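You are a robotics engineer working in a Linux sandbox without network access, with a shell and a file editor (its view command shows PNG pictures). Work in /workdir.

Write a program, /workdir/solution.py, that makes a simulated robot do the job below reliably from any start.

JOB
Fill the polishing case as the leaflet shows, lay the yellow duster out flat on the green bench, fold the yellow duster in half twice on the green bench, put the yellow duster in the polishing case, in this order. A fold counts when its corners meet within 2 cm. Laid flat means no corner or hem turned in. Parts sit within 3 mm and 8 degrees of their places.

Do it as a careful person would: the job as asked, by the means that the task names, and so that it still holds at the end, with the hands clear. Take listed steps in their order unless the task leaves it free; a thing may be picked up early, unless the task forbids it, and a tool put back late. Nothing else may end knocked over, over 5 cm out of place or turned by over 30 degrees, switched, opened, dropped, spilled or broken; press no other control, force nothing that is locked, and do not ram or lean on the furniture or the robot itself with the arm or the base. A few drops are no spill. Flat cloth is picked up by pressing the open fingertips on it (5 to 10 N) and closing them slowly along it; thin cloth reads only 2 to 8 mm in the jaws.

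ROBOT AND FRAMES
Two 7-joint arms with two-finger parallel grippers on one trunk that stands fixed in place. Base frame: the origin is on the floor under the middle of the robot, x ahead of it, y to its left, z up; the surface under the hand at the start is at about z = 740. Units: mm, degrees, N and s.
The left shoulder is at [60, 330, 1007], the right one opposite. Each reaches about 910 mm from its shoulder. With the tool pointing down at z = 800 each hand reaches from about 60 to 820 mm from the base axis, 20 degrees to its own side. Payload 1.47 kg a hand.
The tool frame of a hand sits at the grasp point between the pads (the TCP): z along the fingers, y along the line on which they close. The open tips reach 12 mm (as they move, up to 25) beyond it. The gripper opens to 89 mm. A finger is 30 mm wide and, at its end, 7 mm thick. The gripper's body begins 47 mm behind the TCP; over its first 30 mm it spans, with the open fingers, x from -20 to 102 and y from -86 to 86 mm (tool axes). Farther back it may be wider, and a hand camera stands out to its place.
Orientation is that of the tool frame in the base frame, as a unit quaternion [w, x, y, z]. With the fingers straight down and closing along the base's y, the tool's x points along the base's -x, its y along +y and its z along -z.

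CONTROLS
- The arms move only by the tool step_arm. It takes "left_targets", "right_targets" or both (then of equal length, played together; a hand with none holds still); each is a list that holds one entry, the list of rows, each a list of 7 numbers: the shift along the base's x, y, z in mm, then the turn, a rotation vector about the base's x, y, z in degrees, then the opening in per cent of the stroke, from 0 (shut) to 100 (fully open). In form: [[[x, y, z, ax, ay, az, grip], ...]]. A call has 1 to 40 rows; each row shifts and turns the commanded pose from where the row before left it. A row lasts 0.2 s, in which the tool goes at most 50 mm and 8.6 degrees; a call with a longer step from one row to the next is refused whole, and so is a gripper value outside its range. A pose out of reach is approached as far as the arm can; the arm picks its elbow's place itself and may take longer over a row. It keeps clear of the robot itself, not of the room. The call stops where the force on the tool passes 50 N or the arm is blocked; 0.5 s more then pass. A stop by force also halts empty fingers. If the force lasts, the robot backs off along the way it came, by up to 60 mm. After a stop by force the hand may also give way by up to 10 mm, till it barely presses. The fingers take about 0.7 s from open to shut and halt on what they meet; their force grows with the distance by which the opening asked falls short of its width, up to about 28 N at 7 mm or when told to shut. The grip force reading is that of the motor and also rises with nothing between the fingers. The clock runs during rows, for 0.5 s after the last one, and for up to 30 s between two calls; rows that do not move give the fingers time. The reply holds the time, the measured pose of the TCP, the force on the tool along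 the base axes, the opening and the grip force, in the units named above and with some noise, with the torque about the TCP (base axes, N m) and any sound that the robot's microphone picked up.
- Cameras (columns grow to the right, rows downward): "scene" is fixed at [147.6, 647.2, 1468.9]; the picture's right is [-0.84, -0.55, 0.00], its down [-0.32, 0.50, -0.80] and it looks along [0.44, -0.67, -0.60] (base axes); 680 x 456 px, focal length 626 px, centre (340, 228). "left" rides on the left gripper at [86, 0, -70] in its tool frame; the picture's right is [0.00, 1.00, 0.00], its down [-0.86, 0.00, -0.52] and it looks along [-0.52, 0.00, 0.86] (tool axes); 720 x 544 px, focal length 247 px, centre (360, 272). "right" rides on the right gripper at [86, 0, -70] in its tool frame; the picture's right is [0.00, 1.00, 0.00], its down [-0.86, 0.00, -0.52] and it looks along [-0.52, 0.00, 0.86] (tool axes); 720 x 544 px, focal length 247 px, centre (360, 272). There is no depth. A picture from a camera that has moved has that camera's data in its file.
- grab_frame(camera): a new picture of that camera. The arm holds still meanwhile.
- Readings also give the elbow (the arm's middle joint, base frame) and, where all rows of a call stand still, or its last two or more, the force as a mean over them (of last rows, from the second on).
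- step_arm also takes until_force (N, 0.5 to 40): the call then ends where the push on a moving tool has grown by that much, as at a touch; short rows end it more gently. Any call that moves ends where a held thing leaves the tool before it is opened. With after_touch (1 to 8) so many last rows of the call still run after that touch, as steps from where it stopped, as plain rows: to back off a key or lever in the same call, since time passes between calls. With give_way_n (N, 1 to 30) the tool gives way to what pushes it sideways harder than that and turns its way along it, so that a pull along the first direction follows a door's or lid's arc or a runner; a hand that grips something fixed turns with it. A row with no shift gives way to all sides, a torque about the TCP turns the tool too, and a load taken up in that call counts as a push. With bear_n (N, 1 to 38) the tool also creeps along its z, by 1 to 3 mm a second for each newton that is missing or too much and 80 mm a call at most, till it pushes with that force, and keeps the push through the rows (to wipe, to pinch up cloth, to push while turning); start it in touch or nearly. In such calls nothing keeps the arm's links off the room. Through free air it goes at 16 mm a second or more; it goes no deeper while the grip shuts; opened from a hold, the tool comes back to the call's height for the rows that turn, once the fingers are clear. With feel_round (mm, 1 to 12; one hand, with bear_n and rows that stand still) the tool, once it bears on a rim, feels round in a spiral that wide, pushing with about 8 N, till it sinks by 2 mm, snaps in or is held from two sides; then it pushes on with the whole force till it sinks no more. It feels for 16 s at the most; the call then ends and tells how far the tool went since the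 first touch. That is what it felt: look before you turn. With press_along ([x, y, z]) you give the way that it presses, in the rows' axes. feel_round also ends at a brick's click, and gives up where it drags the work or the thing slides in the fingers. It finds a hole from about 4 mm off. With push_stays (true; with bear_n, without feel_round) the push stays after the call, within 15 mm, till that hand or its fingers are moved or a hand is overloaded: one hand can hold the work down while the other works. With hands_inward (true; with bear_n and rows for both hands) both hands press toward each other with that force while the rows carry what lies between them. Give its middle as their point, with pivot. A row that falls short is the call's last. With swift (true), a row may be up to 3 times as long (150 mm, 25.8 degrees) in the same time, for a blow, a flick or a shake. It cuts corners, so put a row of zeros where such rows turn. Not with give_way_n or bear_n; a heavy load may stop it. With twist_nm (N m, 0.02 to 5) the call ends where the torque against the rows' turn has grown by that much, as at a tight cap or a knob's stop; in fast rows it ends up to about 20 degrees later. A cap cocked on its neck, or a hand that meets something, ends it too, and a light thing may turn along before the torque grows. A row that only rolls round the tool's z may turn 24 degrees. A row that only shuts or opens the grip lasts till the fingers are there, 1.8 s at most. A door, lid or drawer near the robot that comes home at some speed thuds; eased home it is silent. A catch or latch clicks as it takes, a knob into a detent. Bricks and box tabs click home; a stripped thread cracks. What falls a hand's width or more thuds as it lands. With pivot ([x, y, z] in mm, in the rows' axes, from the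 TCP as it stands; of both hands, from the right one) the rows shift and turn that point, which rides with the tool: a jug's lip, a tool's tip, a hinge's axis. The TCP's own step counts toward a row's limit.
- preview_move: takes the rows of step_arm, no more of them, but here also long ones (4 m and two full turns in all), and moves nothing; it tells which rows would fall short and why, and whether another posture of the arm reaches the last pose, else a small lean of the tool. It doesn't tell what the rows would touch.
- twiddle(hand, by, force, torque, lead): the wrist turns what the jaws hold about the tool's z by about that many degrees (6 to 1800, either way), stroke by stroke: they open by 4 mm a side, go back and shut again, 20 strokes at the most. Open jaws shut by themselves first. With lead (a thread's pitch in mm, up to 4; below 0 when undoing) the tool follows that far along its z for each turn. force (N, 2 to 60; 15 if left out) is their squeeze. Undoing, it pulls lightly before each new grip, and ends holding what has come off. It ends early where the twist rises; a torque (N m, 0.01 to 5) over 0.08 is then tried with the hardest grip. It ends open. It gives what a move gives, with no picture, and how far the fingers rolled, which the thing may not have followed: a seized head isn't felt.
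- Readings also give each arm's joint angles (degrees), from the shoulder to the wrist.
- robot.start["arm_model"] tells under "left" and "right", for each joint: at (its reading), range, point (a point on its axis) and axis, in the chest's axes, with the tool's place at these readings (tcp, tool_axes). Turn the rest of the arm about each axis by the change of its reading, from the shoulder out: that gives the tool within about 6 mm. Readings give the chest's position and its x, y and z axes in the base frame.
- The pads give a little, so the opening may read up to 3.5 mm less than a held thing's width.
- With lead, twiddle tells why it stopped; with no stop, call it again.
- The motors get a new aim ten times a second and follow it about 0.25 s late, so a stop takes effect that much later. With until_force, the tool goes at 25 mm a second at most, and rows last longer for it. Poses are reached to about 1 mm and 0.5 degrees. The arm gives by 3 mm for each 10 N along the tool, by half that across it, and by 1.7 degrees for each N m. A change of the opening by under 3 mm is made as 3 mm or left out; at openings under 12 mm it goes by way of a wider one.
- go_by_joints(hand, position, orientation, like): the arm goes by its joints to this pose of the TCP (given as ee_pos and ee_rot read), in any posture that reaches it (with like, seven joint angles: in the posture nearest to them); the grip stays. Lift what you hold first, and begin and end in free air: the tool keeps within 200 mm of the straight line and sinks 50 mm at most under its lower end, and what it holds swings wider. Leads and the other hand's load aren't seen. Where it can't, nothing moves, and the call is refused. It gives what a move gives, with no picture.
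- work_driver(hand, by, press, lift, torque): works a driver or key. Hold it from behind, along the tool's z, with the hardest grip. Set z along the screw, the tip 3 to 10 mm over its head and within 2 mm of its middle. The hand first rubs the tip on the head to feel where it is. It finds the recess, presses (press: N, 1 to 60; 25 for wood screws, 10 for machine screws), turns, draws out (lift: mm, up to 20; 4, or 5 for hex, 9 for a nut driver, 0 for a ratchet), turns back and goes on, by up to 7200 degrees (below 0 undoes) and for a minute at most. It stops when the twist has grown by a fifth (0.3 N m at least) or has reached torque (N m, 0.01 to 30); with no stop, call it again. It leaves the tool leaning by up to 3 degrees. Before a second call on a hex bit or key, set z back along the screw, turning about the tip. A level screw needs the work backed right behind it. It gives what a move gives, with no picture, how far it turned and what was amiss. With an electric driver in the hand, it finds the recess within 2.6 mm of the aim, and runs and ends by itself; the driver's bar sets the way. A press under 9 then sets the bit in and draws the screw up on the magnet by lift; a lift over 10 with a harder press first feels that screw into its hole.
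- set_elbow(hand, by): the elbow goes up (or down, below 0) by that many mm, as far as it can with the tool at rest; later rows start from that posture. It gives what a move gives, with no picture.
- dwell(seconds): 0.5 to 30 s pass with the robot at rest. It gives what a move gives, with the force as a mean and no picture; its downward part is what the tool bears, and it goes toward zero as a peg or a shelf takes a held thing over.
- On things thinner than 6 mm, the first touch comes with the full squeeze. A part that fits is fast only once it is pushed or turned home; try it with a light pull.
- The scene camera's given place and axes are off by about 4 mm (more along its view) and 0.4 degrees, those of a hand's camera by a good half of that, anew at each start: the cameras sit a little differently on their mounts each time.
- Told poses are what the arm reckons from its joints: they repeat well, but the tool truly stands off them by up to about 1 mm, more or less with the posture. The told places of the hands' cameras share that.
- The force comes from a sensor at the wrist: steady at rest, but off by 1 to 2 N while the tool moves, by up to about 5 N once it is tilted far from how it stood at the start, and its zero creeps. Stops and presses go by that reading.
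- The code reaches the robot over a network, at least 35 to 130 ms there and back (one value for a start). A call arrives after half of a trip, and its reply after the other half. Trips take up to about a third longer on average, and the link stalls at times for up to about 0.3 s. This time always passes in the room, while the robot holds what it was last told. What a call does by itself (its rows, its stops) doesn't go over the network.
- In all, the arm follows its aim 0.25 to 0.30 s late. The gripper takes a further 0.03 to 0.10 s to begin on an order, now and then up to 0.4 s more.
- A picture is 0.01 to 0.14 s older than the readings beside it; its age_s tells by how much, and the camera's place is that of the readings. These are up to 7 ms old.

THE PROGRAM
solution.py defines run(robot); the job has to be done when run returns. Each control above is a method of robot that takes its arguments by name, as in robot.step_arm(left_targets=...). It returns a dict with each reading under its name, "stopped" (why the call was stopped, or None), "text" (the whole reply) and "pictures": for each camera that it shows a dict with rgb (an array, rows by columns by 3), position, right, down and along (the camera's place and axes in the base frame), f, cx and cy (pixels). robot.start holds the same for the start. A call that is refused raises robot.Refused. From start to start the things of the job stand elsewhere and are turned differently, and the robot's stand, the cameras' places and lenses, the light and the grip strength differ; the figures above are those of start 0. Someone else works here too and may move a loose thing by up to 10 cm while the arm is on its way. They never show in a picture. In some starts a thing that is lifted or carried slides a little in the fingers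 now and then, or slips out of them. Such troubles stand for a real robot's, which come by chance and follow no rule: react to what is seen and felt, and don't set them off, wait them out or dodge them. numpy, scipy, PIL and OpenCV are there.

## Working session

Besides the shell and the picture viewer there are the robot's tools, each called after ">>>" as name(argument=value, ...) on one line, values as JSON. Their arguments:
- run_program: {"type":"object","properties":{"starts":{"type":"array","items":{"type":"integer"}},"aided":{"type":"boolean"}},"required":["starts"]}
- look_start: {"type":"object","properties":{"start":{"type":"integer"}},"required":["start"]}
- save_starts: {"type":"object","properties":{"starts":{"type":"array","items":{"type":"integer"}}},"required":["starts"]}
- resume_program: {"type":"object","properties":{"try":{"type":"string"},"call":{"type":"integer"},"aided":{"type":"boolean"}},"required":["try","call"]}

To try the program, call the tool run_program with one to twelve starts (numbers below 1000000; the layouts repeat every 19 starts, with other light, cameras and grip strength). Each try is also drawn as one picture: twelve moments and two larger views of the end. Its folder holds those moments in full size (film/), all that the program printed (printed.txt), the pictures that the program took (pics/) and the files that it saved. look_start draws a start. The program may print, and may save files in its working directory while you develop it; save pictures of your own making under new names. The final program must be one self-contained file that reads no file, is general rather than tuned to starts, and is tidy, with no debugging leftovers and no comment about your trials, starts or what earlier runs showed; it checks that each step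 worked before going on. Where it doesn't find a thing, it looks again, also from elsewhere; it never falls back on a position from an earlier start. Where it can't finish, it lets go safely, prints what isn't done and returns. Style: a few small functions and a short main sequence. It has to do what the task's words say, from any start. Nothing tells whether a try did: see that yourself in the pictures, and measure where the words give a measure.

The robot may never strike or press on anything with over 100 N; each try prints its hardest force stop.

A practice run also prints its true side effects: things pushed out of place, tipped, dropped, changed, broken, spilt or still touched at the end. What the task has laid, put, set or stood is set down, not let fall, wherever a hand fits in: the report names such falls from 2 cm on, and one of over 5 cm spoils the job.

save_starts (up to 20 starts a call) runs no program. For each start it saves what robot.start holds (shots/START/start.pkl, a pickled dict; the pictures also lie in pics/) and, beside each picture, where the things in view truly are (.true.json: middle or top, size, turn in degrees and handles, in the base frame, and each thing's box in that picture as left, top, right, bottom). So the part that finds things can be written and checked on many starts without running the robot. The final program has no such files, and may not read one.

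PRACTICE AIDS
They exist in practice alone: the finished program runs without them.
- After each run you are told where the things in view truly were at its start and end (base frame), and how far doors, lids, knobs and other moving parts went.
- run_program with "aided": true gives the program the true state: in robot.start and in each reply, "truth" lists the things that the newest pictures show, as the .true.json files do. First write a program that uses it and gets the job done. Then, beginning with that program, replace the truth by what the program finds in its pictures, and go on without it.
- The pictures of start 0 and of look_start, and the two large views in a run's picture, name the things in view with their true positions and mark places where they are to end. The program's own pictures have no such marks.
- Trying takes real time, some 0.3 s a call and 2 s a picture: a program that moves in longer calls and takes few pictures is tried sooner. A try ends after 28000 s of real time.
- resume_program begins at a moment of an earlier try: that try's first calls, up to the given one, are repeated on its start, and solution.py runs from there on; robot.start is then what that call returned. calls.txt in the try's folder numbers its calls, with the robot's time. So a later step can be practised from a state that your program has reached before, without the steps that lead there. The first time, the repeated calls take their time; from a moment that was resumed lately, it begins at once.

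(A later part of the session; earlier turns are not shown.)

```bash
cd /workdir; cat src/a_core.py src/b_see.py
```

```text
"""Fill the polishing case, lay the duster flat, fold it twice and put it in the case.

Lengths are in mm and angles in degrees, in the base frame. A hand's pose is that of the point
between its shut fingertips. At yaw 0 the hand's camera is on the robot's side; lean tips the hand
toward its camera, tilt turns it so that one finger stands lower than the other.
"""
import itertools

import cv2
import numpy as np
from scipy import ndimage, optimize
from scipy.spatial.transform import Rotation

BENCH = 740.0       # height of the bench top
TIP = 24.0          # shut fingertips beyond the TCP
OPEN = 88.8         # widest gap of the jaws
HANDS = ('left', 'right')
SHOULDER = {'left': np.array([60.0, 330.0]), 'right': np.array([60.0, -330.0])}
KEEP = np.nan       # in a pose: leave this value as it is


class Trouble(Exception):
    """A step did not come out as it should."""


# ---------------------------------------------------------------- geometry

def unit(v):
    return np.asarray(v, float) / np.linalg.norm(v)


def heading(v):
    return np.degrees(np.arctan2(v[1], v[0]))


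def toward(angle):
    return np.array([np.cos(np.radians(angle)), np.sin(np.radians(angle))])


def left_of(v):
    return np.array([-v[1], v[0]])


def pose(xy=(KEEP, KEEP), z=KEEP, yaw=KEEP, lean=0.0, tilt=0.0, gap=KEEP):
    return np.array([xy[0], xy[1], z, yaw, lean, tilt, gap], float)


def stay(gap=KEEP):
    return pose(lean=KEEP, tilt=KEEP, gap=gap)


def attitude(p):
    return Rotation.from_euler('ZXY', [p[3], p[5], 180 - p[4]], degrees=True)


def pose_of(point, turn, gap=KEEP):
    yaw, tilt, lean = (turn * Rotation.from_euler('y', 180, degrees=True)).as_euler('ZXY', degrees=True)
    return pose(point, point[2], yaw, -lean, tilt, gap)


def place(points, p):
    """Points given in a pose's own axes (z down, y along the closing line), in the base frame."""
    return p[:3] + attitude(p).apply(np.array(points, float))


def offset(p, shift=(0, 0, 0), spin=0.0, gap=KEEP):
    """The pose shifted along its own axes and spun round its own z."""
    return pose_of(place(shift, p), attitude(p) * Rotation.from_euler('z', spin, degrees=True), gap)


def carried(p, before, after):
    """Where p gets to when it is fixed to something that goes from one pose to another."""
    turn = attitude(after) * attitude(before).inv()
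    return pose_of(after[:3] + turn.apply(p[:3] - before[:3]), turn * attitude(p))


def tcp(p):
    return place([0, 0, -TIP], p)


def wrist_yaw(hand, xy, yaw):
    """The same yaw, counted so that the wrist never rolls through its end stop."""
    stop = heading(xy - SHOULDER[hand])
    return stop + (yaw - stop) % 360


# ---------------------------------------------------------------- robot

class View:
    """A hand camera's picture with its geometry. The gripper's white body, at its foot, sets the colours right."""

    def __init__(self, picture, error=(0, 0, 0)):
        rgb = np.asarray(picture['rgb'], np.float32)
        white = np.median(rgb[-40:-4, 280:-280], axis=(0, 1))
        self.rgb = rgb * (white[1] / white)
        self.axes = np.array([picture[k] for k in ('right', 'down', 'along')], float)
        self.origin = np.array(picture['position'], float) - error
        self.focal, self.centre = picture['f'], np.array([picture['cx'], picture['cy']]) - 0.5

    def pixels(self, points):
        local = (np.asarray(points, float) - self.origin) @ self.axes.T
        return local[..., :2] / np.maximum(local[..., 2:], 1) * self.focal + self.centre

    def on_level(self, pixels, z):
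        """Where these pixels' rays meet the level z."""
        local = (np.asarray(pixels, float) - self.centre) / self.focal
        rays = local @ self.axes[:2] + self.axes[2]
        return self.origin[:2] + rays[..., :2] * (z - self.origin[2]) / np.minimum(rays[..., 2:], -1e-3)

    def sample(self, image, points, outside=0):
        """The image's values at a grid of points in space."""
        where = self.pixels(points).astype(np.float32)
        return cv2.remap(image, where[..., 0], where[..., 1], cv2.INTER_LINEAR, borderValue=[outside] * 3)


def grid(low, high, z, step=1.0):
    xs, ys = (np.arange(a, b, step) for a, b in zip(low, high))
    return np.stack(np.meshgrid(xs, ys, [z], indexing='ij'), -1)[:, :, 0]


class Rig:
    """The two arms, driven by poses."""

    def __init__(self, robot):
        self.robot, self.state = robot, robot.start
        self.asked = {h: self.gap(h) for h in HANDS}
        self.camera_error = {h: np.zeros(3) for h in HANDS}      # in the tool's axes

    def gap(self, hand):
        return self.state[hand + '_finger_gap']

    def force(self, hand):
        return np.array(self.state[hand + '_force'])

    def at(self, hand):
        turn = Rotation.from_quat(np.roll(self.state[hand + '_ee_rot'], -1))
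        p = pose_of(self.state[hand + '_ee_pos'] + turn.apply([0, 0, TIP]), turn, self.asked[hand])
        p[3] = wrist_yaw(hand, p[:2], p[3])
        return p

    def path(self, ways, speed):
        """For each hand the poses, row by row, through its waypoints; the hands keep in step."""
        path = {h: [self.at(h)] for h in ways}
        for goals in zip(*ways.values()):
            legs = {}
            for hand, goal in zip(ways, goals):
                start = path[hand][-1]
                goal = np.where(np.isnan(goal), start, goal)
                goal[3] = wrist_yaw(hand, goal[:2], goal[3])
                legs[hand] = start, goal
            count = int(max(max(np.linalg.norm(b[:3] - a[:3]) / speed, np.linalg.norm(b[3:6] - a[3:6]) / 7.5)
                            for a, b in legs.values())) + 1
            for hand, (a, b) in legs.items():
                path[hand] += [np.append(a[:6] + (b - a)[:6] * (k + 1) / count, b[6]) for k in range(count)]
        return path

    def play(self, path, **options):
        rows = {h: [[*(tcp(b) - tcp(a)), *(attitude(b) * attitude(a).inv()).as_rotvec(degrees=True),
                     np.clip(100 * b[6] / OPEN, 0, 100)] for a, b in zip(p, p[1:])] for h, p in path.items()}
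        for first in range(0, max(map(len, rows.values())), 40):
            part = {h + '_targets': [np.array(r[first:first + 40]).tolist()] for h, r in rows.items()}
            self.state = self.robot.step_arm(**part, **options)
            if self.state['stopped']:
                break
        self.asked.update({h: p[-1][6] for h, p in path.items()})
        return self.state['stopped']

    def move(self, ways, speed=40.0, **options):
        """Move the hands through their waypoints, at most `speed` mm a row. Returns why it stopped.

        A slow move goes on once more after a stop by a force that does not last.
        """
        path = self.path(ways, speed)
        stopped = self.play(path, **options)
        if stopped and 'force' in stopped and speed <= 30 and not options:
            done = np.argmin(sum(np.linalg.norm((p[:-1] - self.at(h))[:, :6], axis=1) for h, p in path.items()))
            stopped = self.play(self.path({h: p[done + 1:] for h, p in path.items()}, speed))
        missed = [h for h, p in path.items() if np.linalg.norm(self.at(h)[:3] - p[-1][:3]) > 25]
        if missed and not options:
            raise Trouble(f'the {missed[0]} hand did not get there: {stopped or "out of reach"}')
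        return stopped

    def go(self, hand, *way, **options):
        return self.move({hand: way}, **options)

    def press(self, hands, force):
        self.move({h: [stay()] * 3 for h in hands}, bear_n=force)

    def rise(self, hands, z):
        self.move({h: [pose(z=max(z, self.at(h)[2]), lean=KEEP, tilt=KEEP)] for h in hands})

    def unwind(self, hand, goal):
        """Go to a pose by the joints, into the plain elbow-up posture."""
        side = 1 if hand == 'right' else -1
        azimuth = heading(goal[:2] - SHOULDER[hand])
        like = [side * azimuth, 10, 0, 110, 0, 65, side * (180 - (goal[3] - azimuth) % 360)]
        self.state = self.robot.go_by_joints(hand=hand, position=tcp(goal).tolist(), like=np.array(like).tolist(),
                                             orientation=np.roll(attitude(goal).as_quat(), 1).tolist())

    def look(self, hand):
        self.go(hand, stay(), stay(), stay())
        picture = self.robot.grab_frame(camera=hand)['pictures'][hand]
        return View(picture, attitude(self.at(hand)).apply(self.camera_error[hand]))

    def look_from(self, hand, xy, z, yaw):
        """A picture with the camera straight over xy and the fingertips at z."""
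        self.rise([hand], z)
        self.go(hand, pose(xy + 86 * toward(yaw), KEEP, yaw), pose(z=z))
        return self.look(hand)

    def calibrate(self, hand, yaw, seen, seen_opposite, height_error=0.0):
        """Learn the camera's offset from one point's place as seen at this yaw and at the opposite one."""
        error = np.append((seen - seen_opposite) / 2, height_error)
        self.camera_error[hand] += attitude(pose(yaw=yaw)).inv().apply(error)

    def look_down(self, hand, xy, height, yaw):
        """A picture from that height over the bench, with xy in the part that the fingers leave free."""
        spot = xy + toward(yaw) * (86 - 0.22 * height)
        reach = spot - SHOULDER[hand]
        spot = SHOULDER[hand] + unit(reach) * min(np.linalg.norm(reach), 560)
        self.go(hand, pose(spot, BENCH + height - 70 - TIP, yaw, gap=OPEN))
        return self.look(hand)


REST = {'left': pose((420, 400), 1000, 270, gap=OPEN), 'right': pose((360, -520), 1000, 90, gap=OPEN)}


def park(rig, hand):
    rig.rise([hand], 900)
    rig.go(hand, REST[hand])


# ---------------------------------------------------------------- seeing

def tint(view, name):
    """A picture that runs from 0 to 1 as the view takes on that colour."""
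    r, g, b = np.moveaxis(np.log(cv2.GaussianBlur(view.rgb, (0, 0), 0.7) + 4), -1, 0)
    pale = b - 4.53 - 1.5 * np.maximum(r - b - 0.04, 0) - 2 * np.maximum(g - r - 0.03, 0)
    score = {'red': (r - g - 0.42) / 0.3,
             'blue': (b - g - 0.08) / 0.3,
             'white': pale / 0.75,
             'cream': (pale + 0.1) / 0.55,
             'brown': (r - g - 0.12) / 0.12,
             'green': (g - r - 0.05) / 0.12}[name]
    return np.clip(score, 0, 1)


def box(x, y, size, middle=(0, 0)):
    """Distance outside a rectangle; below 0 within it."""
    return np.maximum(np.abs(x - middle[0]) - size[0] / 2, np.abs(y - middle[1]) - size[1] / 2)


def ring(inner, outer):
    return lambda x, y: np.abs(np.hypot(x, y) - (inner + outer) / 2) - (outer - inner) / 2


def match(view, marks, reach, low, high, z, step, yaws):
    """Where within a box on the level z the marks, a shape for each colour, stand out most: (contrast, pose)."""
    rim = reach // step
    points = grid(np.subtract(low, rim * step), np.add(high, rim * step), z, step)
    pictures = {colour: view.sample(tint(view, colour), points) for colour in marks}
    x, y = step * np.mgrid[-rim:rim + 1, -rim:rim + 1]
    found = []
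    for yaw in yaws:
        (c, s), contrast = toward(yaw), 1.0
        for colour, shape in marks.items():
            distance = shape(-c * x - s * y, c * y - s * x)
            body, border = distance < 0, (distance > 0) & (distance < 3 + 2 * step)
            kernel = np.float32(body / body.sum() - border / border.sum())
            contrast = np.minimum(contrast, cv2.matchTemplate(pictures[colour], kernel, cv2.TM_CCORR))
        i, j = np.unravel_index(contrast.argmax(), contrast.shape)
        found.append((contrast[i, j], pose(points[i + rim, j + rim], z, yaw)))
    return max(found, key=lambda f: f[0])


def loop(*corners):
    """A closed outline as points 3 mm apart."""
    ends = zip(corners, corners[1:] + corners[:1])
    sides = [np.linspace(a, b, int(np.linalg.norm(np.subtract(b, a)) / 3), endpoint=False) for a, b in ends]
    return np.vstack(sides + [corners[:1]])


def rectangle(size, middle=(0, 0), z=0):
    return loop(*[(middle[0] + i * size[0] / 2, middle[1] + j * size[1] / 2, z)
                  for i, j in ((1, 1), (-1, 1), (-1, -1), (1, -1))])


def circle(radius):
    return np.insert(radius * toward(np.linspace(0, 360, 49)).T, 2, 0, axis=1)


def fit(views, outlines, start, spans):
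    """The pose, within about spans of start, that lays the outlines on the views' edges: (their strength, pose)."""
    pieces = np.vstack([np.stack([o[:-1], o[1:]], 1) for o in outlines]).reshape(-1, 3)
    slopes = [np.gradient(cv2.GaussianBlur(np.sqrt(v.rgb), (0, 0), 1.0), axis=(1, 0)) for v in views]
    moves = np.eye(len(spans), 7)[np.nonzero(spans)] * np.pad(spans, (0, 7 - len(spans)))

    def misfit(amounts):
        points, total = place(pieces, start + amounts @ moves), 0.0
        for view, slope in zip(views, slopes):
            ends = view.pixels(points).reshape(-1, 2, 2)
            run, middle = ends[:, 1] - ends[:, 0], ends.mean(1)[None].astype(np.float32)
            run /= np.linalg.norm(run, axis=1, keepdims=True) + 1e-9
            gx, gy = (cv2.remap(g, middle, None, cv2.INTER_LINEAR)[0] for g in slope)
            total -= np.sqrt(np.linalg.norm(gx * run[:, 1:] - gy * run[:, :1], axis=1) + 0.05).mean()
        return total

    trials = np.random.default_rng(0).triangular(-1, 0, 1, (2000, len(moves)))
    simplex = np.eye(len(moves) + 1, len(moves), -1) / 6
    fits = [optimize.minimize(misfit, t, method='Nelder-Mead', options=dict(initial_simplex=t + simplex, xatol=0.005))
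            for t in sorted(trials, key=misfit)[:12]]
    best = min(fits, key=lambda f: f.fun)
    return -best.fun / len(views), start + best.x @ moves
```

```bash
cd /workdir; cat src/c_case.py src/e_main.py
```

```text
# ---------------------------------------------------------------- the case and its parts

RIM, INLAY, FLOOR = 784.0, 774.0, 758.0     # heights of the case's rim, the parts' inlay and the empty compartment
PLACES = {'blue': (4.5, 98), 'red': (-36, 98), 'white': (-76.5, 98), 'wheel': (62, 98)}
CASE = [rectangle((208, 300)), rectangle((196, 90), (0, 99)), rectangle((196, 192), (0, -48)),
        *[rectangle((32, 40), PLACES[name], -3) for name in ('blue', 'red', 'white')]]
UPRIGHT, WHEEL = (22, 30, 62), (54, 54, 20)
BAR_SIZES = [UPRIGHT, (62, 30, 22), (62, 22, 30)]
LEVELS = BENCH, BENCH + 12, INLAY, INLAY + 16       # bench, board, inlay, the sockets' tops
OVER = 880.0                    # fingertips at this height carry a part clear over the others


class Case:
    """The case's pose (x away from the robot, y to the right) and the x of the bench's front edge."""

    def __init__(self, rig):
        self.find(rig)
        spot = self.at(*PLACES['red'])
        one, other = (fit([rig.look_from('right', spot, OVER, yaw)], CASE, self.pose, (8, 8, 8, 1.5))[1] for yaw in (270, 90))
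        rig.calibrate('right', 270, one[:2], other[:2], (one[2] + other[2]) / 2 - RIM)
        self.pose = pose((one[:2] + other[:2]) / 2, RIM, other[3])
        note('calibrated', one, other, rig.camera_error['right'])

    def at(self, x, y):
        return place((x, y, 0), self.pose)[:2]

    def find(self, rig):
        def wood(x, y):
            return np.maximum(box(x, y, (208, 300)), -box(x, y, (196, 90), (0, 99)))

        for xy in (560, -270), (640, -350), (480, -100), (560, -500):
            view = rig.look_from('right', xy, 1120, 180)
            contrast, self.pose = match(view, {'brown': wood}, 200, (300, -600), (750, 50), RIM, 3, range(140, 221, 2))
            strength, self.pose = fit([view], CASE, self.pose, (14, 14, 0, 6))
            lane = grid(self.pose[:2] + (-400, 170), self.pose[:2] + (-100, 380), BENCH)
            beyond = np.median(view.sample(tint(view, 'green'), lane), axis=1) < 0.4
            note('case', contrast, strength, self.pose)
            if contrast > 0.4 and strength > 0.8 and beyond.any():
                self.front = lane[beyond][:, 0, 0].max()
                return
        raise Trouble('the case is not to be seen')

    def measure(self, rig, view):
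        """Take the case's pose anew from a close picture. False if the case had gone and had to be sought."""
        strength, found = fit([view], CASE, self.pose, (8, 8, 3, 2))
        note('measure', strength, found, found - self.pose)
        if strength > 0.55:
            self.pose = pose(found, RIM, found[3])
        else:
            self.find(rig)
        return strength > 0.55


class Part:
    """A bar or the wheel; its pose is that of its top face's middle."""

    def __init__(self, name, size, where):
        self.name, self.size, self.pose = name, size, where
        self.upright = size in (UPRIGHT, WHEEL)

    def top(self):
        if self.name == 'wheel':
            return [circle(27), circle(13.5)]
        return [rectangle(np.subtract(self.size[:2], 0.4))]

    def seat(self, case):
        return pose(case.at(*PLACES[self.name]), INLAY + self.size[2], case.pose[3])

    def seated(self, case):
        off = self.pose - self.seat(case)
        return self.upright and np.linalg.norm(off[:2]) < 3.5 and abs(off[2]) < 7


def sight(view, name, low, high, step):
    """The likeliest place of a part within a box: (contrast, part)."""
    found = []
    for size, base in itertools.product([WHEEL] if name == 'wheel' else BAR_SIZES, LEVELS):
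        if name == 'wheel':
            marks, yaws = {'cream': ring(13.5, 27), 'brown': ring(6.5, 13.5)}, [180]
        else:
            marks, yaws = {name: lambda x, y: box(x, y, size)}, range(90, 270, 10)
        contrast, where = match(view, marks, 44, low, high, base + size[2], step, yaws)
        found.append((contrast, Part(name, size, where)))
    return max(found, key=lambda f: f[0] - 0.1 * f[1].upright)      # a lying bar's end looks like an upright one


def inspect(rig, case, name, xy):
    """Measure a part from straight above; None if it is not near xy."""
    low, high = np.maximum(xy - 65, (case.front + 8, -np.inf)), xy + 65
    for _ in range(3):
        view = rig.look_from('right', xy, OVER, 90)
        contrast, part = sight(view, name, low, high, 1)
        off, xy = np.linalg.norm(part.pose[:2] - xy), part.pose[:2]
        note('inspect', name, contrast, off, part.size)
        if contrast < 0.4:
            break
        if off < 9 and name == 'wheel':
            views = [view, rig.look_from('right', xy - (0, 80), OVER, 90)]
            _, top = fit(views, part.top(), part.pose, (5, 5, 16, 0, 28, 28))
            slant = (place((0, 0, 10), top) - top[:3])[:2]
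            part.upright = np.linalg.norm(slant) < 1.2
            part.pose = pose(top[:2] + slant * (not part.upright), top[2], heading(slant))
            return part
        if off < 9 and contrast > 0.56:
            _, part.pose = fit([view], part.top(), part.pose, (3, 3, 16, 8))
            return part
    return None


def survey(rig, case, names):
    """Look over the bench, from one place after another, until all these parts are found."""
    parts, y = {}, case.pose[1]
    for camera in (20, -230), (20, 20), (230, -200), (230, 60), (20, -420), (20, 220):
        view = rig.look_from('right', (case.front + camera[0], y + camera[1]), 1040, 90)
        low, high = (case.front + 8, y + camera[1] - 110), (min(case.pose[0] + 98, case.front + camera[0] + 150), y + camera[1] + 230)
        for name in [n for n in names if n not in parts]:
            contrast, part = sight(view, name, low, high, 2)
            note('survey', name, contrast, part.pose)
            part = contrast > 0.3 and inspect(rig, case, name, part.pose[:2])
            if part:
                parts[name] = part
        if len(parts) == len(names):
            return parts
    raise Trouble(f'not to be seen: {", ".join(n for n in names if n not in parts)}')


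def best_grip(part, around):
    """The grip with room round the fingers: the hand's pose, and whether the part can go in when held so."""
    grips = []
    for spin in range(0, 360, 180 if not part.upright else 15 if part.name == 'wheel' else 90):
        width = part.size[1 if spin % 180 == 0 else 0]
        hold = offset(part.pose, (0, 0, min(26, 0.65 * part.size[2])), spin, width + 12)
        x, y, z = attitude(hold).inv().apply(around - hold[:3]).T
        room = np.max([np.abs(x) - 15, np.abs(y) - hold[6] / 2 - 7 + 0.35 * z, z], axis=0).min()
        roll = abs((hold[3] - heading(hold[:2] - SHOULDER['right'])) % 360 - 180)
        ready = part.upright and width == part.size[1]
        if roll < 155:
            grips.append((min(room, 8) + 7 * ready - roll / 100, hold, ready))
    return max(grips, key=lambda g: g[0])[1:]


def way_in(part, around, case):
    """How far the part can go away from the bench's edge without meeting anything."""
    x, y = (around[:, :2] - part.pose[:2]).T
    return max(0, np.min(x[(x > 0) & (np.abs(y) < 32)] - 34, initial=case.front + 90 - part.pose[0]))


def take(rig, hold, inward=0.0):
    """Come in along the fingers, grip, and lift away from the bench's edge. Returns the hand's pose at the grip."""
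    near = offset(hold, (0, 0, -34), gap=hold[6])
    rig.go('right', pose(near, OVER, near[3], gap=hold[6]), near, stay())
    if rig.go('right', hold, until_force=8):
        note('touched', rig.at('right') - hold)
        rig.go('right', offset(rig.at('right'), (0, 0, -2)))
    rig.go('right', stay(0), stay(), stay())
    gripped = rig.at('right')
    note('shut', rig.gap('right'))
    if abs(rig.gap('right') - (hold[6] - 12)) > 7:
        release(rig)
        raise Trouble('the fingers did not shut on the part')
    rig.go('right', *[pose(gripped[:2] + (x, 0), z, *gripped[3:6])
                      for x, z in ((0, gripped[2] + 8), (inward, gripped[2] + 20), (inward, OVER))])
    if rig.gap('right') < 10:
        raise Trouble('the part has slipped')
    return gripped


def release(rig):
    rig.go('right', stay(rig.gap('right') + 12), stay())
    rig.rise(['right'], OVER)


def set_down(rig, spot, lean=0.0):
    """Lower what the hand holds till it touches the bench, and let go."""
    rig.rise(['right'], OVER)
    rig.go('right', pose(spot, OVER, 180, lean), pose(z=BENCH + 70, lean=lean), stay(), stay())
    rig.go('right', pose(z=BENCH + 3, lean=lean), until_force=4)
    note('set down', rig.at('right'))
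    release(rig)


def stand_up(rig, spot, width):
    """Take the bar that lies at this spot slantwise by its near end, and swing it upright."""
    take(rig, pose(spot - (12, 0), BENCH + 14, 180, -50, gap=width + 12))
    set_down(rig, spot, 40)


def insert(rig, case, part, gripped):
    """Bring the held part over its place and push it home."""
    for _ in range(3):
        home = carried(gripped, part.pose, part.seat(case))
        rig.go('right', pose(home, OVER, *home[3:]))
        if case.measure(rig, rig.look('right')):
            break
    note('held', held_error(rig, part, gripped), rig.gap('right'))
    home = carried(gripped, part.pose, part.seat(case))
    rig.go('right', pose(home, home[2] + (44 if part.name == 'wheel' else 28), *home[3:]), stay(), stay())
    rig.go('right', pose(home, home[2] - 9, *home[3:]), until_force=10)
    note('down', rig.at('right')[:3] - home[:3])
    if rig.at('right')[2] > home[2] + 6:
        rig.go('right', stay(), stay(), bear_n=12, feel_round=4)
        note('felt', rig.at('right')[:3] - home[:3])
    if rig.at('right')[2] > home[2] + 6 or rig.gap('right') < 10:
        raise Trouble('the part does not go in')
    release(rig)


def fit_part(rig, case, parts, name):
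    """Bring one part to its place; after each go, look where it is."""
    clearing = np.array([case.front + 130, case.pose[1] - 290])
    for _ in range(8):
        part = parts[name] = inspect(rig, case, name, parts[name].pose[:2]) or survey(rig, case, [name])[name]
        note(name, part.size, part.pose, part.pose[:3] - truth(name))
        if part.seated(case):
            return
        around = np.vstack([place(np.vstack(CASE), case.pose)] + [place(p.top()[0], p.pose) for p in parts.values() if p is not part])
        hold, ready = best_grip(part, around)
        note('grip', ready, hold)
        part.pose[3] = hold[3]
        try:
            gripped = take(rig, hold, way_in(part, around, case))
            if ready:
                insert(rig, case, part, gripped)
                part.pose = part.seat(case)
            else:
                part.pose[:2] = clearing
                set_down(rig, clearing)
                if part.size not in (UPRIGHT, WHEEL):
                    stand_up(rig, clearing, part.size[1])
        except Trouble as e:
            note('TROUBLE', e)
            if rig.asked['right'] == 0 and rig.gap('right') > 10:
                part.pose[:2] = clearing
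                set_down(rig, clearing)
            rig.rise(['right'], 940)
            rig.unwind('right', REST['right'])
    raise Trouble(f'the {name} part is not in its place')


def fill_case(rig, case):
    parts = survey(rig, case, PLACES)
    for name in [*PLACES] * 2:      # the second round finds what a later part has disturbed
        fit_part(rig, case, parts, name)


# ---------------------------------------------------------------- the job

def let_go(rig):
    """Lower whatever is still held, open the hands and take them clear."""
    for hand in HANDS:
        try:
            if rig.asked[hand] == 0 and rig.gap(hand) > 1:
                rig.go(hand, pose(z=BENCH + 12, lean=KEEP, tilt=KEEP), until_force=4)
            rig.go(hand, stay(rig.gap(hand) + 25), stay())
            rig.rise([hand], 940)
        except (Trouble, rig.robot.Refused):
            continue


def attempt(step, rig, *things):
    """Do a step that checks itself, and begin it anew where it goes wrong."""
    for _ in range(3):
        try:
            return step(rig, *things)
        except Trouble as e:
            note('TROUBLE', e)
            let_go(rig)
            for hand in HANDS:
                park(rig, hand)
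    return step(rig, *things)


def run(robot):
    rig = Rig(robot)
    steps = ['fill the case', 'lay the duster flat', 'fold it twice', 'put it in the case']
    try:
        for hand in HANDS:
            rig.unwind(hand, REST[hand])
        case = Case(rig)
        fill_case(rig, case)
        steps.pop(0)
        site = Site(rig, case)
        park(rig, 'right')
        lay_flat(rig, site)
        steps.pop(0)
        attempt(fold_first, rig, site)
        attempt(fold_second, rig, site)
        steps.pop(0)
        case.measure(rig, rig.look_from('right', case.at(*PLACES['red']), OVER, 90))
        park(rig, 'right')
        attempt(take_packet, rig, site)
        put_in_case(rig, case)
        check_in_case(rig, case)
        park(rig, 'right')
    except (Trouble, robot.Refused) as trouble:
        let_go(rig)
        print(f'Not done: {", ".join(steps)} ({trouble})')
```

```bash
cd /workdir; cat src/d_cloth.py; cat dev/t.sh dev/b.sh dev/x_full.py dev/x_2.py dev/x_t.py
```

```text
# ---------------------------------------------------------------- the duster

SIDE = 300.0        # the duster's edge
BITE = 48.0         # length of cloth that a pinch gathers
OFF_MIDDLE = 22.0   # the folded duster is carried this far from an edge's middle, toward its corners


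class Site:
    """Where the duster is laid out (its near right corner) and where its folded strip goes (the middle)."""

    def __init__(self, rig, case):
        y = case.pose[1]
        view = rig.look_from('right', (case.front + 100, y + 130), 1040, 90)
        lane = grid((case.front + 45, y + 60), (case.front + 110, y + 300), BENCH + 8)
        taken = np.median(view.sample(tint(view, 'green'), lane), axis=0) < 0.3
        self.front, self.free_from = case.front, lane[0, taken, 1].max(initial=y + 150) + 5
        x = np.clip(case.front + 40, 285, 375)
        self.corner = np.array([x, max(self.free_from + 30, -60)])
        self.strip = np.array([max(x + 160, 475), max(self.free_from + 65, -25) + 75])


def yellow(rgb):
    """Above 0 on the duster; below 0 on the green bench, on wood and on grey things."""
    r, g, b = np.moveaxis(rgb, -1, 0)
    return (np.minimum(r, 1.7 * g - 0.7 * r) - b) / (r + g + b + 30) - 0.09


def duster_patch(view, low, high, z=BENCH + 2):
    """The duster's silhouette within a box, as points a millimetre apart, and whether all of it shows."""
    points = grid(low, high, z)
    score = view.sample(yellow(cv2.GaussianBlur(view.rgb, (0, 0), 0.7)), points, outside=-1)
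    labels, _ = ndimage.label(ndimage.binary_opening(score > 0, iterations=2))
    votes = np.bincount(labels[score > 0.06], minlength=2)[1:]
    if votes.max() < 2500:
        return None, False
    patch = ndimage.binary_fill_holes(labels == votes.argmax() + 1)
    patch = ndimage.binary_dilation(patch, iterations=4, mask=patch | (score > 0))
    columns, rows = view.pixels(points[patch]).T
    height, width = view.rgb.shape[:2]
    whole = min(columns.min(), rows.min(), width - columns.max(), 0.56 * height - rows.max()) > 3
    return points[patch][:, :2], whole


def find_duster(rig, site, guess, height=450, yaw=270):
    """Look at the duster from above until all of it is in the picture."""
    others = [site.corner + (300, 400), site.corner + (150, 100), site.corner + (300, 200)]
    for _ in range(5):
        view = rig.look_down('left', guess, height, yaw)
        patch, whole = duster_patch(view, (site.front - 25, site.free_from), site.corner + (720, 620))
        if whole:
            return patch
        if patch is None and not others:
            break
        guess = others.pop() if patch is None else (patch.min(0) + patch.max(0)) / 2
        height = min(height + 50, 520)
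    raise Trouble('the duster is not to be seen')


def corners_of(patch):
    """The four corners of a silhouette, anticlockwise from the near right one."""
    hull = cv2.approxPolyDP(cv2.convexHull(patch.astype(np.float32)), 3, True)[:, 0].astype(float)
    bulk = [np.mean(np.linalg.norm(patch - p, axis=1) < 25) * len(patch) / (np.pi * 25 ** 2) for p in hull]

    def merit(pick):
        return cv2.contourArea(hull[list(pick)].astype(np.float32)) * (1 - np.mean([bulk[i] for i in pick]))

    if len(hull) < 4:
        raise Trouble('the duster shows no four corners')
    corners = hull[list(max(itertools.combinations(range(len(hull)), 4), key=merit))]
    return np.roll(corners, -corners.sum(1).argmin(), axis=0)


def inside(patch, corner):
    """A spot for the fingertips just inside a corner."""
    return corner + 28 * unit(patch[np.linalg.norm(patch - corner, axis=1) < 35].mean(0) - corner)


def edge_along(patch, start, direction, width=12):
    """The silhouette's last point on the line from start in that direction."""
    offsets = np.empty((0, 2)) if patch is None else patch - start
    lane = offsets[np.abs(offsets @ left_of(direction)) < width] @ direction
    if not len(lane):
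        raise Trouble('the duster has lost its shape')
    return start + direction * np.sort(lane)[-min(len(lane), 6)]


def slide(rig, strokes):
    """Press the shut fingertips on the cloth and draw it from one spot to another."""
    rig.move({h: [pose(a, 860, REST[h][3], gap=0), pose(a, BENCH + 4)] for h, (a, _) in strokes.items()})
    rig.press(strokes, 4)
    rig.move({h: [pose(b)] for h, (_, b) in strokes.items()}, speed=12, bear_n=4)
    rig.rise(strokes, 860)


def lay_flat(rig, site):
    """Draw the corners out to those of a square until the duster covers all of it. Returns its silhouette."""
    square = site.corner + np.array([(0, 0), (SIDE, 0), (SIDE, SIDE), (0, SIDE)])
    spots = square + 20 * np.array([(1, 1), (-1, 1), (-1, -1), (1, -1)])
    guess = site.corner + (330, 350)
    for _ in range(12):
        patch = find_duster(rig, site, guess)
        corners = corners_of(patch)
        off = np.linalg.norm(corners - square, axis=1)
        sides = np.linalg.norm(corners - np.roll(corners, 1, axis=0), axis=1)
        if off.max() < 14 and sides.min() > SIDE - 10 and len(patch) > 0.955 * SIDE ** 2:
            return patch
        grips = np.array([inside(patch, c) for c in corners])
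        goals = np.where(off[:, None] < 25, grips + square - corners, spots)
        if np.linalg.norm(grips[0] - SHOULDER['right']) > 670:
            slide(rig, {'left': (grips[0], spots[0] + (60, 40))})
            guess = spots[0] + (170, 150)
            continue
        left, right = (3, 0) if off[[0, 3]].max() > min(15, off[[1, 2]].max()) else (2, 1)
        slide(rig, {'left': (grips[left], goals[left]), 'right': (grips[right], goals[right])})
        park(rig, 'right')
        guess = square.mean(0)
    raise Trouble('the duster does not lie flat')


def measure_flat(rig, site, patch):
    """The flat duster's silhouette, freed of the left camera's offset by two opposite looks."""
    one, other = (find_duster(rig, site, patch.mean(0), 400, yaw) for yaw in (90, 270))
    rig.calibrate('left', 90, one.mean(0), other.mean(0))
    return other + (one.mean(0) - other.mean(0)) / 2


def check_size(patch, length, width, slack=32):
    sides = sorted(cv2.minAreaRect(patch.astype(np.float32))[1])
    if np.abs(np.subtract(sides, (width, length))).max() > slack or len(patch) < 0.85 * length * width:
        raise Trouble(f'the duster measures {sides[1]:.0f} by {sides[0]:.0f} mm')


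def closing(start, slip=0.0, until=15, step=6, steepest=5):
    """Waypoints on which the jaws close slowly from this pose; the hand goes `slip` mm along its closing line."""
    gaps = [*np.arange(start[6] - step, until, -step)] + [0, 0, 0] * (until <= 15)
    along = left_of(toward(start[3])) * slip / start[6]
    tilts = [np.clip(start[5] * (start[6] + 7) / (g + 7), -steepest, steepest) for g in gaps]
    return [pose(start[:2] + along * (start[6] - g), KEEP, start[3], start[4], t, g) for g, t in zip(gaps, tilts)]


def pinch(rig, starts, force, slips=None):
    """Set the open fingertips on the cloth, press and gather it between them. Returns the jaws' gaps."""
    rig.move({h: [pose(p, BENCH + 50, *p[3:]), pose(p, BENCH + 3 + 0.26 * p[4], *p[3:])] for h, p in starts.items()})
    rig.press(starts, force)
    rig.move({h: closing(p, slips[h] if slips else 0) for h, p in starts.items()}, bear_n=force)
    return [rig.gap(h) for h in starts]


def together(rig, *stages, **options):
    """Move both hands; each stage is a pair of poses, left and right."""
    return rig.move(dict(zip(HANDS, zip(*stages))), **options)


def fold_first(rig, site):
    """Lift the flat duster by its middle line, turn it, and lay it down with the fold toward the case."""
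    patch = measure_flat(rig, site, lay_flat(rig, site))
    corners = corners_of(patch)
    ends = (corners[2] + corners[3]) / 2, (corners[0] + corners[1]) / 2
    line = unit(ends[0] - ends[1])
    ends = edge_along(patch, ends[0], line) - 19 * line, edge_along(patch, ends[1], -line) + 19 * line
    middle, half = (ends[0] + ends[1]) / 2, np.linalg.norm(ends[0] - ends[1]) / 2

    def hands(xy, z, angle, gap=KEEP, tilt=0):
        return [pose(xy + side * half * toward(angle), z, angle + 180, 0, tilt * (side < 0), gap) for side in (1, -1)]

    start, angle = heading(line), 8.0
    across = -left_of(toward(angle))
    crease = site.strip + 75 * across
    hang = crease - 230 * across
    for hand, over in zip(HANDS, hands(middle, 940, start)):
        rig.unwind(hand, over)
    together(rig, hands(middle, 900, start, BITE))
    if not all(1 < gap < 3.6 for gap in pinch(rig, dict(zip(HANDS, hands(middle, BENCH, start, BITE))), 7)):
        raise Trouble('the pinch did not raise one clean ridge')
    together(rig, *[hands(middle + (hang - middle) * k, 905, start + (angle - start) * k)
                    for k in np.linspace(0, 1, 6)], speed=20)
    together(rig, *[hands(crease - across * s, z, angle, tilt=tilt) for s, z, tilt in
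                    ((230, 905, 0), (230, 892, 0), (120, 870, 0), (30, 800, -20), (0, 758, -25))], speed=30)
    together(rig, hands(crease, 758, angle, 40, -25), speed=15)
    together(rig, hands(crease + across * 15, 820, angle, tilt=-15), speed=30)
    together(rig, [pose(site.strip + (60, 130), 960, 270), pose(site.strip + (-100, -150), 960, 100)])


def shows_duster(view, spots):
    return np.max(view.sample(yellow(view.rgb), np.insert([spots], 2, BENCH, axis=2))) > 0.04


def fold_second(rig, site, bite=56, short=42):
    """Take the strip's far end, both layers, and lay it over on the near end."""
    patch = find_duster(rig, site, site.strip, 300)
    check_size(patch, SIDE, SIDE / 2)
    corners = corners_of(patch)
    probe(rig, 'b0')
    way = unit(corners[3] - corners[2])
    across = left_of(way)
    width = (edge_along(patch, corners[2] + way * 30, across) - corners[2]) @ across
    lanes = {'left': 25, 'right': width - 22}
    far = {h: edge_along(patch, corners[2] + across * lanes[h], -way, 15) for h in HANDS}
    near = {h: edge_along(patch, corners[3] + across * (lanes[h] - 3), way) for h in HANDS}
    yaw = {'left': heading(across), 'right': heading(-across)}
    lean, ahead = {'left': 0, 'right': 10}, {'left': -1, 'right': 1}

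    def hands(share, z, tilt, more=0.0, gap=KEEP, spread=5, aside=0):
        """Poses at that share of the way, `more` mm further on, pointing back by tilt."""
        return [pose(far[h] + (near[h] - far[h]) * share + way * more + across * aside, z,
                     yaw[h], lean[h] + spread, -tilt * ahead[h], gap) for h in HANDS]

    starts = dict(zip(HANDS, hands(0, BENCH, 0, bite / 2 - 3, bite, 0)))
    starts['left'][5] = -1.9
    for hand, p in starts.items():
        rig.unwind(hand, pose(p[:2] - toward(p[3]) * 100, 940, p[3]))
    rig.move({h: [pose(p[:2] - toward(p[3]) * 40, 860, *p[3:])] for h, p in starts.items()})
    pinch(rig, starts, 11, {h: ahead[h] * bite / 2 for h in HANDS})
    together(rig, hands(0, 790, 0, bite + 8), hands(0.32, 830, 0), speed=12)
    probe(rig, 'lift2')
    if rig.gap('left') < 2.55 or rig.gap('right') < 1 or shows_duster(rig.look('left'), [far[h] + way * 15 for h in HANDS]):
        together(rig, hands(0, 775, 0, 45), hands(0, 750, 0, 25), hands(0, 750, 0, 25, 40), hands(0, 790, 0, 0), speed=10)
        together(rig, hands(0, 790, 0, 80, 0), hands(0, 745, 0, 80), hands(0, 745, 0, -10), hands(0, 860, 0), speed=12)
        raise Trouble('the hands do not hold both layers')
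    together(rig, hands(0.5, 843, 5), hands(0.68, 820, 12), hands(0.76, 796, 17), speed=12)
    for hand in HANDS:      # the lower half may have slid meanwhile
        patch, _ = duster_patch(rig.look(hand), near[hand] - 70, near[hand] + 70)
        note('near', hand, edge_along(patch, near[hand], way) - near[hand], (edge_along(patch, near[hand] - way * 15, across * ahead[hand]) - near[hand]) @ across)
        near[hand] = edge_along(patch, near[hand], way)
    together(rig, hands(1, 761, 22, -short), speed=12)
    probe(rig, 'b')
    together(rig, hands(1, 761, 22, -short, 40), hands(1, 808, 8, 30 - short), speed=8)
    together(rig, hands(1, 825, 0, -30, 0), speed=30)
    probe(rig, 'let2')
    together(rig, hands(1, 780, 0, -56, aside=-8), hands(1, 744, 0, -12, aside=-8), speed=8)    # pat the corners down
    rig.rise(HANDS, 860)
    rig.go('right', pose(near['right'] + across * 100, 900, yaw['right']))


def bench_corner(rig, site):
    """The near left corner of the green top."""
    corner = np.array([site.front, site.corner[1] + 500])
    for _ in range(5):
        view = rig.look_from('left', corner + (70, -30), 950, 270)
        points = grid(corner - (40, 200), corner + (100, 55), BENCH)
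        green = view.sample(tint(view, 'green'), points) > 0.4
        guess, corner = corner, np.array([points[green.mean(1) > 0.2, 0, 0].min(initial=corner[0] + 100),
                                          points[0, green.mean(0) > 0.4, 1].max(initial=corner[1] - 200)])
        if np.linalg.norm(corner - guess) < 25:
            return corner
    raise Trouble('the end of the bench is not to be seen')


def shove(rig, hand, start, goal):
    """Press the open fingertips on the folded duster and slide all its layers from one pose to another."""
    rig.go(hand, pose(start, start[2] + 80, start[3], gap=70), pose(start, start[2] + 4))
    rig.press([hand], 5)
    rig.go(hand, pose(goal, yaw=goal[3]), speed=20, bear_n=5)
    rig.rise([hand], 860)


def hang_over(rig, site, goal):
    """Slide the folded duster till the middle of its open left edge is at the goal. Returns where that is."""
    guess = site.strip - (70, 0)
    for _ in range(5):
        patch = find_duster(rig, site, guess, 300)
        check_size(patch, SIDE / 2, SIDE / 2)
        corners = corners_of(patch)
        out = unit(corners[2] + corners[3] - corners[0] - corners[1])
        edge = edge_along(patch, corners.mean(0), out, 40)
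        note('edge', edge - goal, heading(out))
        if np.linalg.norm(edge - goal) < 9 and abs(heading(out) - 90) < 6:
            return edge
        shove(rig, 'left', pose(edge - 62 * out, BENCH, heading(-out)), pose(goal - (0, 62), yaw=270))
        guess = goal - (0, 75)
    raise Trouble('the folded duster does not slide to the end of the bench')


def slanted(xy, z, tilt, gap=KEEP, yaw=180):
    """A pose that points to the right and down, with the hand's body swung toward the robot."""
    return pose(xy, z, yaw, -24, tilt, gap)


def take_packet(rig, site):
    """Let the folded duster stand out over the bench's end, take all its layers by their faces and lift it."""
    corner = bench_corner(rig, site)
    edge = hang_over(rig, site, corner + (73, 38))
    grip = np.array([edge[0] - OFF_MIDDLE, corner[1] + 10])
    rig.unwind('left', slanted(grip + (-35, 80), 860, 50))
    rig.go('left', slanted(grip + (-22, 50), BENCH + 5, 82, 60), stay(), speed=30)
    if rig.go('left', slanted(grip, BENCH - 2, 82), until_force=8):
        raise Trouble('there is no room beside the bench')
    rig.go('left', *[stay(gap) for gap in (45, 30, 15, 0, 0)])
    probe(rig, 'shut')
    if not 2 < rig.gap('left') < 8:
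        rig.go('left', stay(60), stay(), slanted(grip + (-22, 50), BENCH + 5, 82))
        raise Trouble('the fingers did not get the folded duster')
    rig.go('left', slanted(grip, 770, 70), slanted(grip + (5, -20), 840, 50), slanted(grip + (40, -45), 920, 42), speed=15)
    rig.go('left', slanted((480, min(grip[1] - 100, 300)), 920, 42), speed=30)      # wide of the shoulder


def put_in_case(rig, case):
    """Trail the hanging packet out over the compartment's floor, and draw the fingers off it."""
    def over(left, height, gap=KEEP):
        return slanted(case.at(5 - OFF_MIDDLE, -48 - left), FLOOR + height, 42, gap, case.pose[3])

    rig.go('left', over(-40, 185), speed=30)
    rig.go('left', over(-54, 155), over(-46, 122), over(-16, 88), over(15, 52), over(35, 28), over(45, 16), speed=12)
    probe(rig, 'laid')
    rig.go('left', over(41, 21, 16), over(41, 21), over(79, 51), over(95, 120), speed=8)
    park(rig, 'left')


def check_in_case(rig, case):
    """See that the duster lies within the compartment; if not, slide it toward the middle."""
    middle = case.at(0, -48)
    for _ in range(3):
        view = rig.look_from('right', case.at(0, -20), 950, 90)
        patch, _ = duster_patch(view, middle - 200, middle + 200, FLOOR + 4)
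        if patch is None:
            break
        off = (patch.min(0) + patch.max(0)) / 2 - middle
        note('in case', patch.min(0) - middle, patch.max(0) - middle)
        if np.abs(patch - middle).max() < 98:
            return
        start = middle + np.clip(off, -35, 35) / 2
        shove(rig, 'right', pose(start, FLOOR, 90), pose(start - np.clip(off, -60, 60), yaw=90))
    raise Trouble('the duster does not lie within the case')
#!/bin/bash
# tidy build
cd /workdir; cat src/a_core.py src/b_see.py src/c_case.py src/d_cloth.py src/e_main.py | sed -E '/^\s*(note|probe|delta)\(/d; s/except Trouble as e:/except Trouble:/' > solution.py; python3 -m py_compile solution.py && ls -d runs/* | tail -1
#!/bin/bash
cd /workdir; cat src/a_core.py src/b_see.py src/c_case.py src/d_cloth.py src/e_main.py dev/hook.py dev/wrap.py dev/fake.py $@ > solution.py; python3 -m py_compile solution.py && ls -d runs/* | tail -1
_run = run
def run(robot):
    AIDED[0] = 'truth' in robot.start
    _run(Spy(robot))
def run(robot):
    rig = Rig(Spy(robot)); AIDED[0] = 'truth' in robot.start
    case = FakeCase(*LAY[START % 19]); site = FakeSite(case)
    try:
        attempt(fold_second, rig, site)
        check_size(find_duster(rig, site, site.strip - (70, 0), 300), 150, 150)
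    except Trouble as e: report(rig, e)
def run(robot):
    rig = Rig(Spy(robot)); AIDED[0] = 'truth' in robot.start
    case = FakeCase(*LAY[START % 19]); site = FakeSite(case)
    try:
        park(rig, 'right')
        measure_flat(rig, site, find_duster(rig, site, site.strip - (70, 0), 300))
        attempt(take_packet, rig, site)
        put_in_case(rig, case)
        check_in_case(rig, case)
    except Trouble as e: report(rig, e)
```

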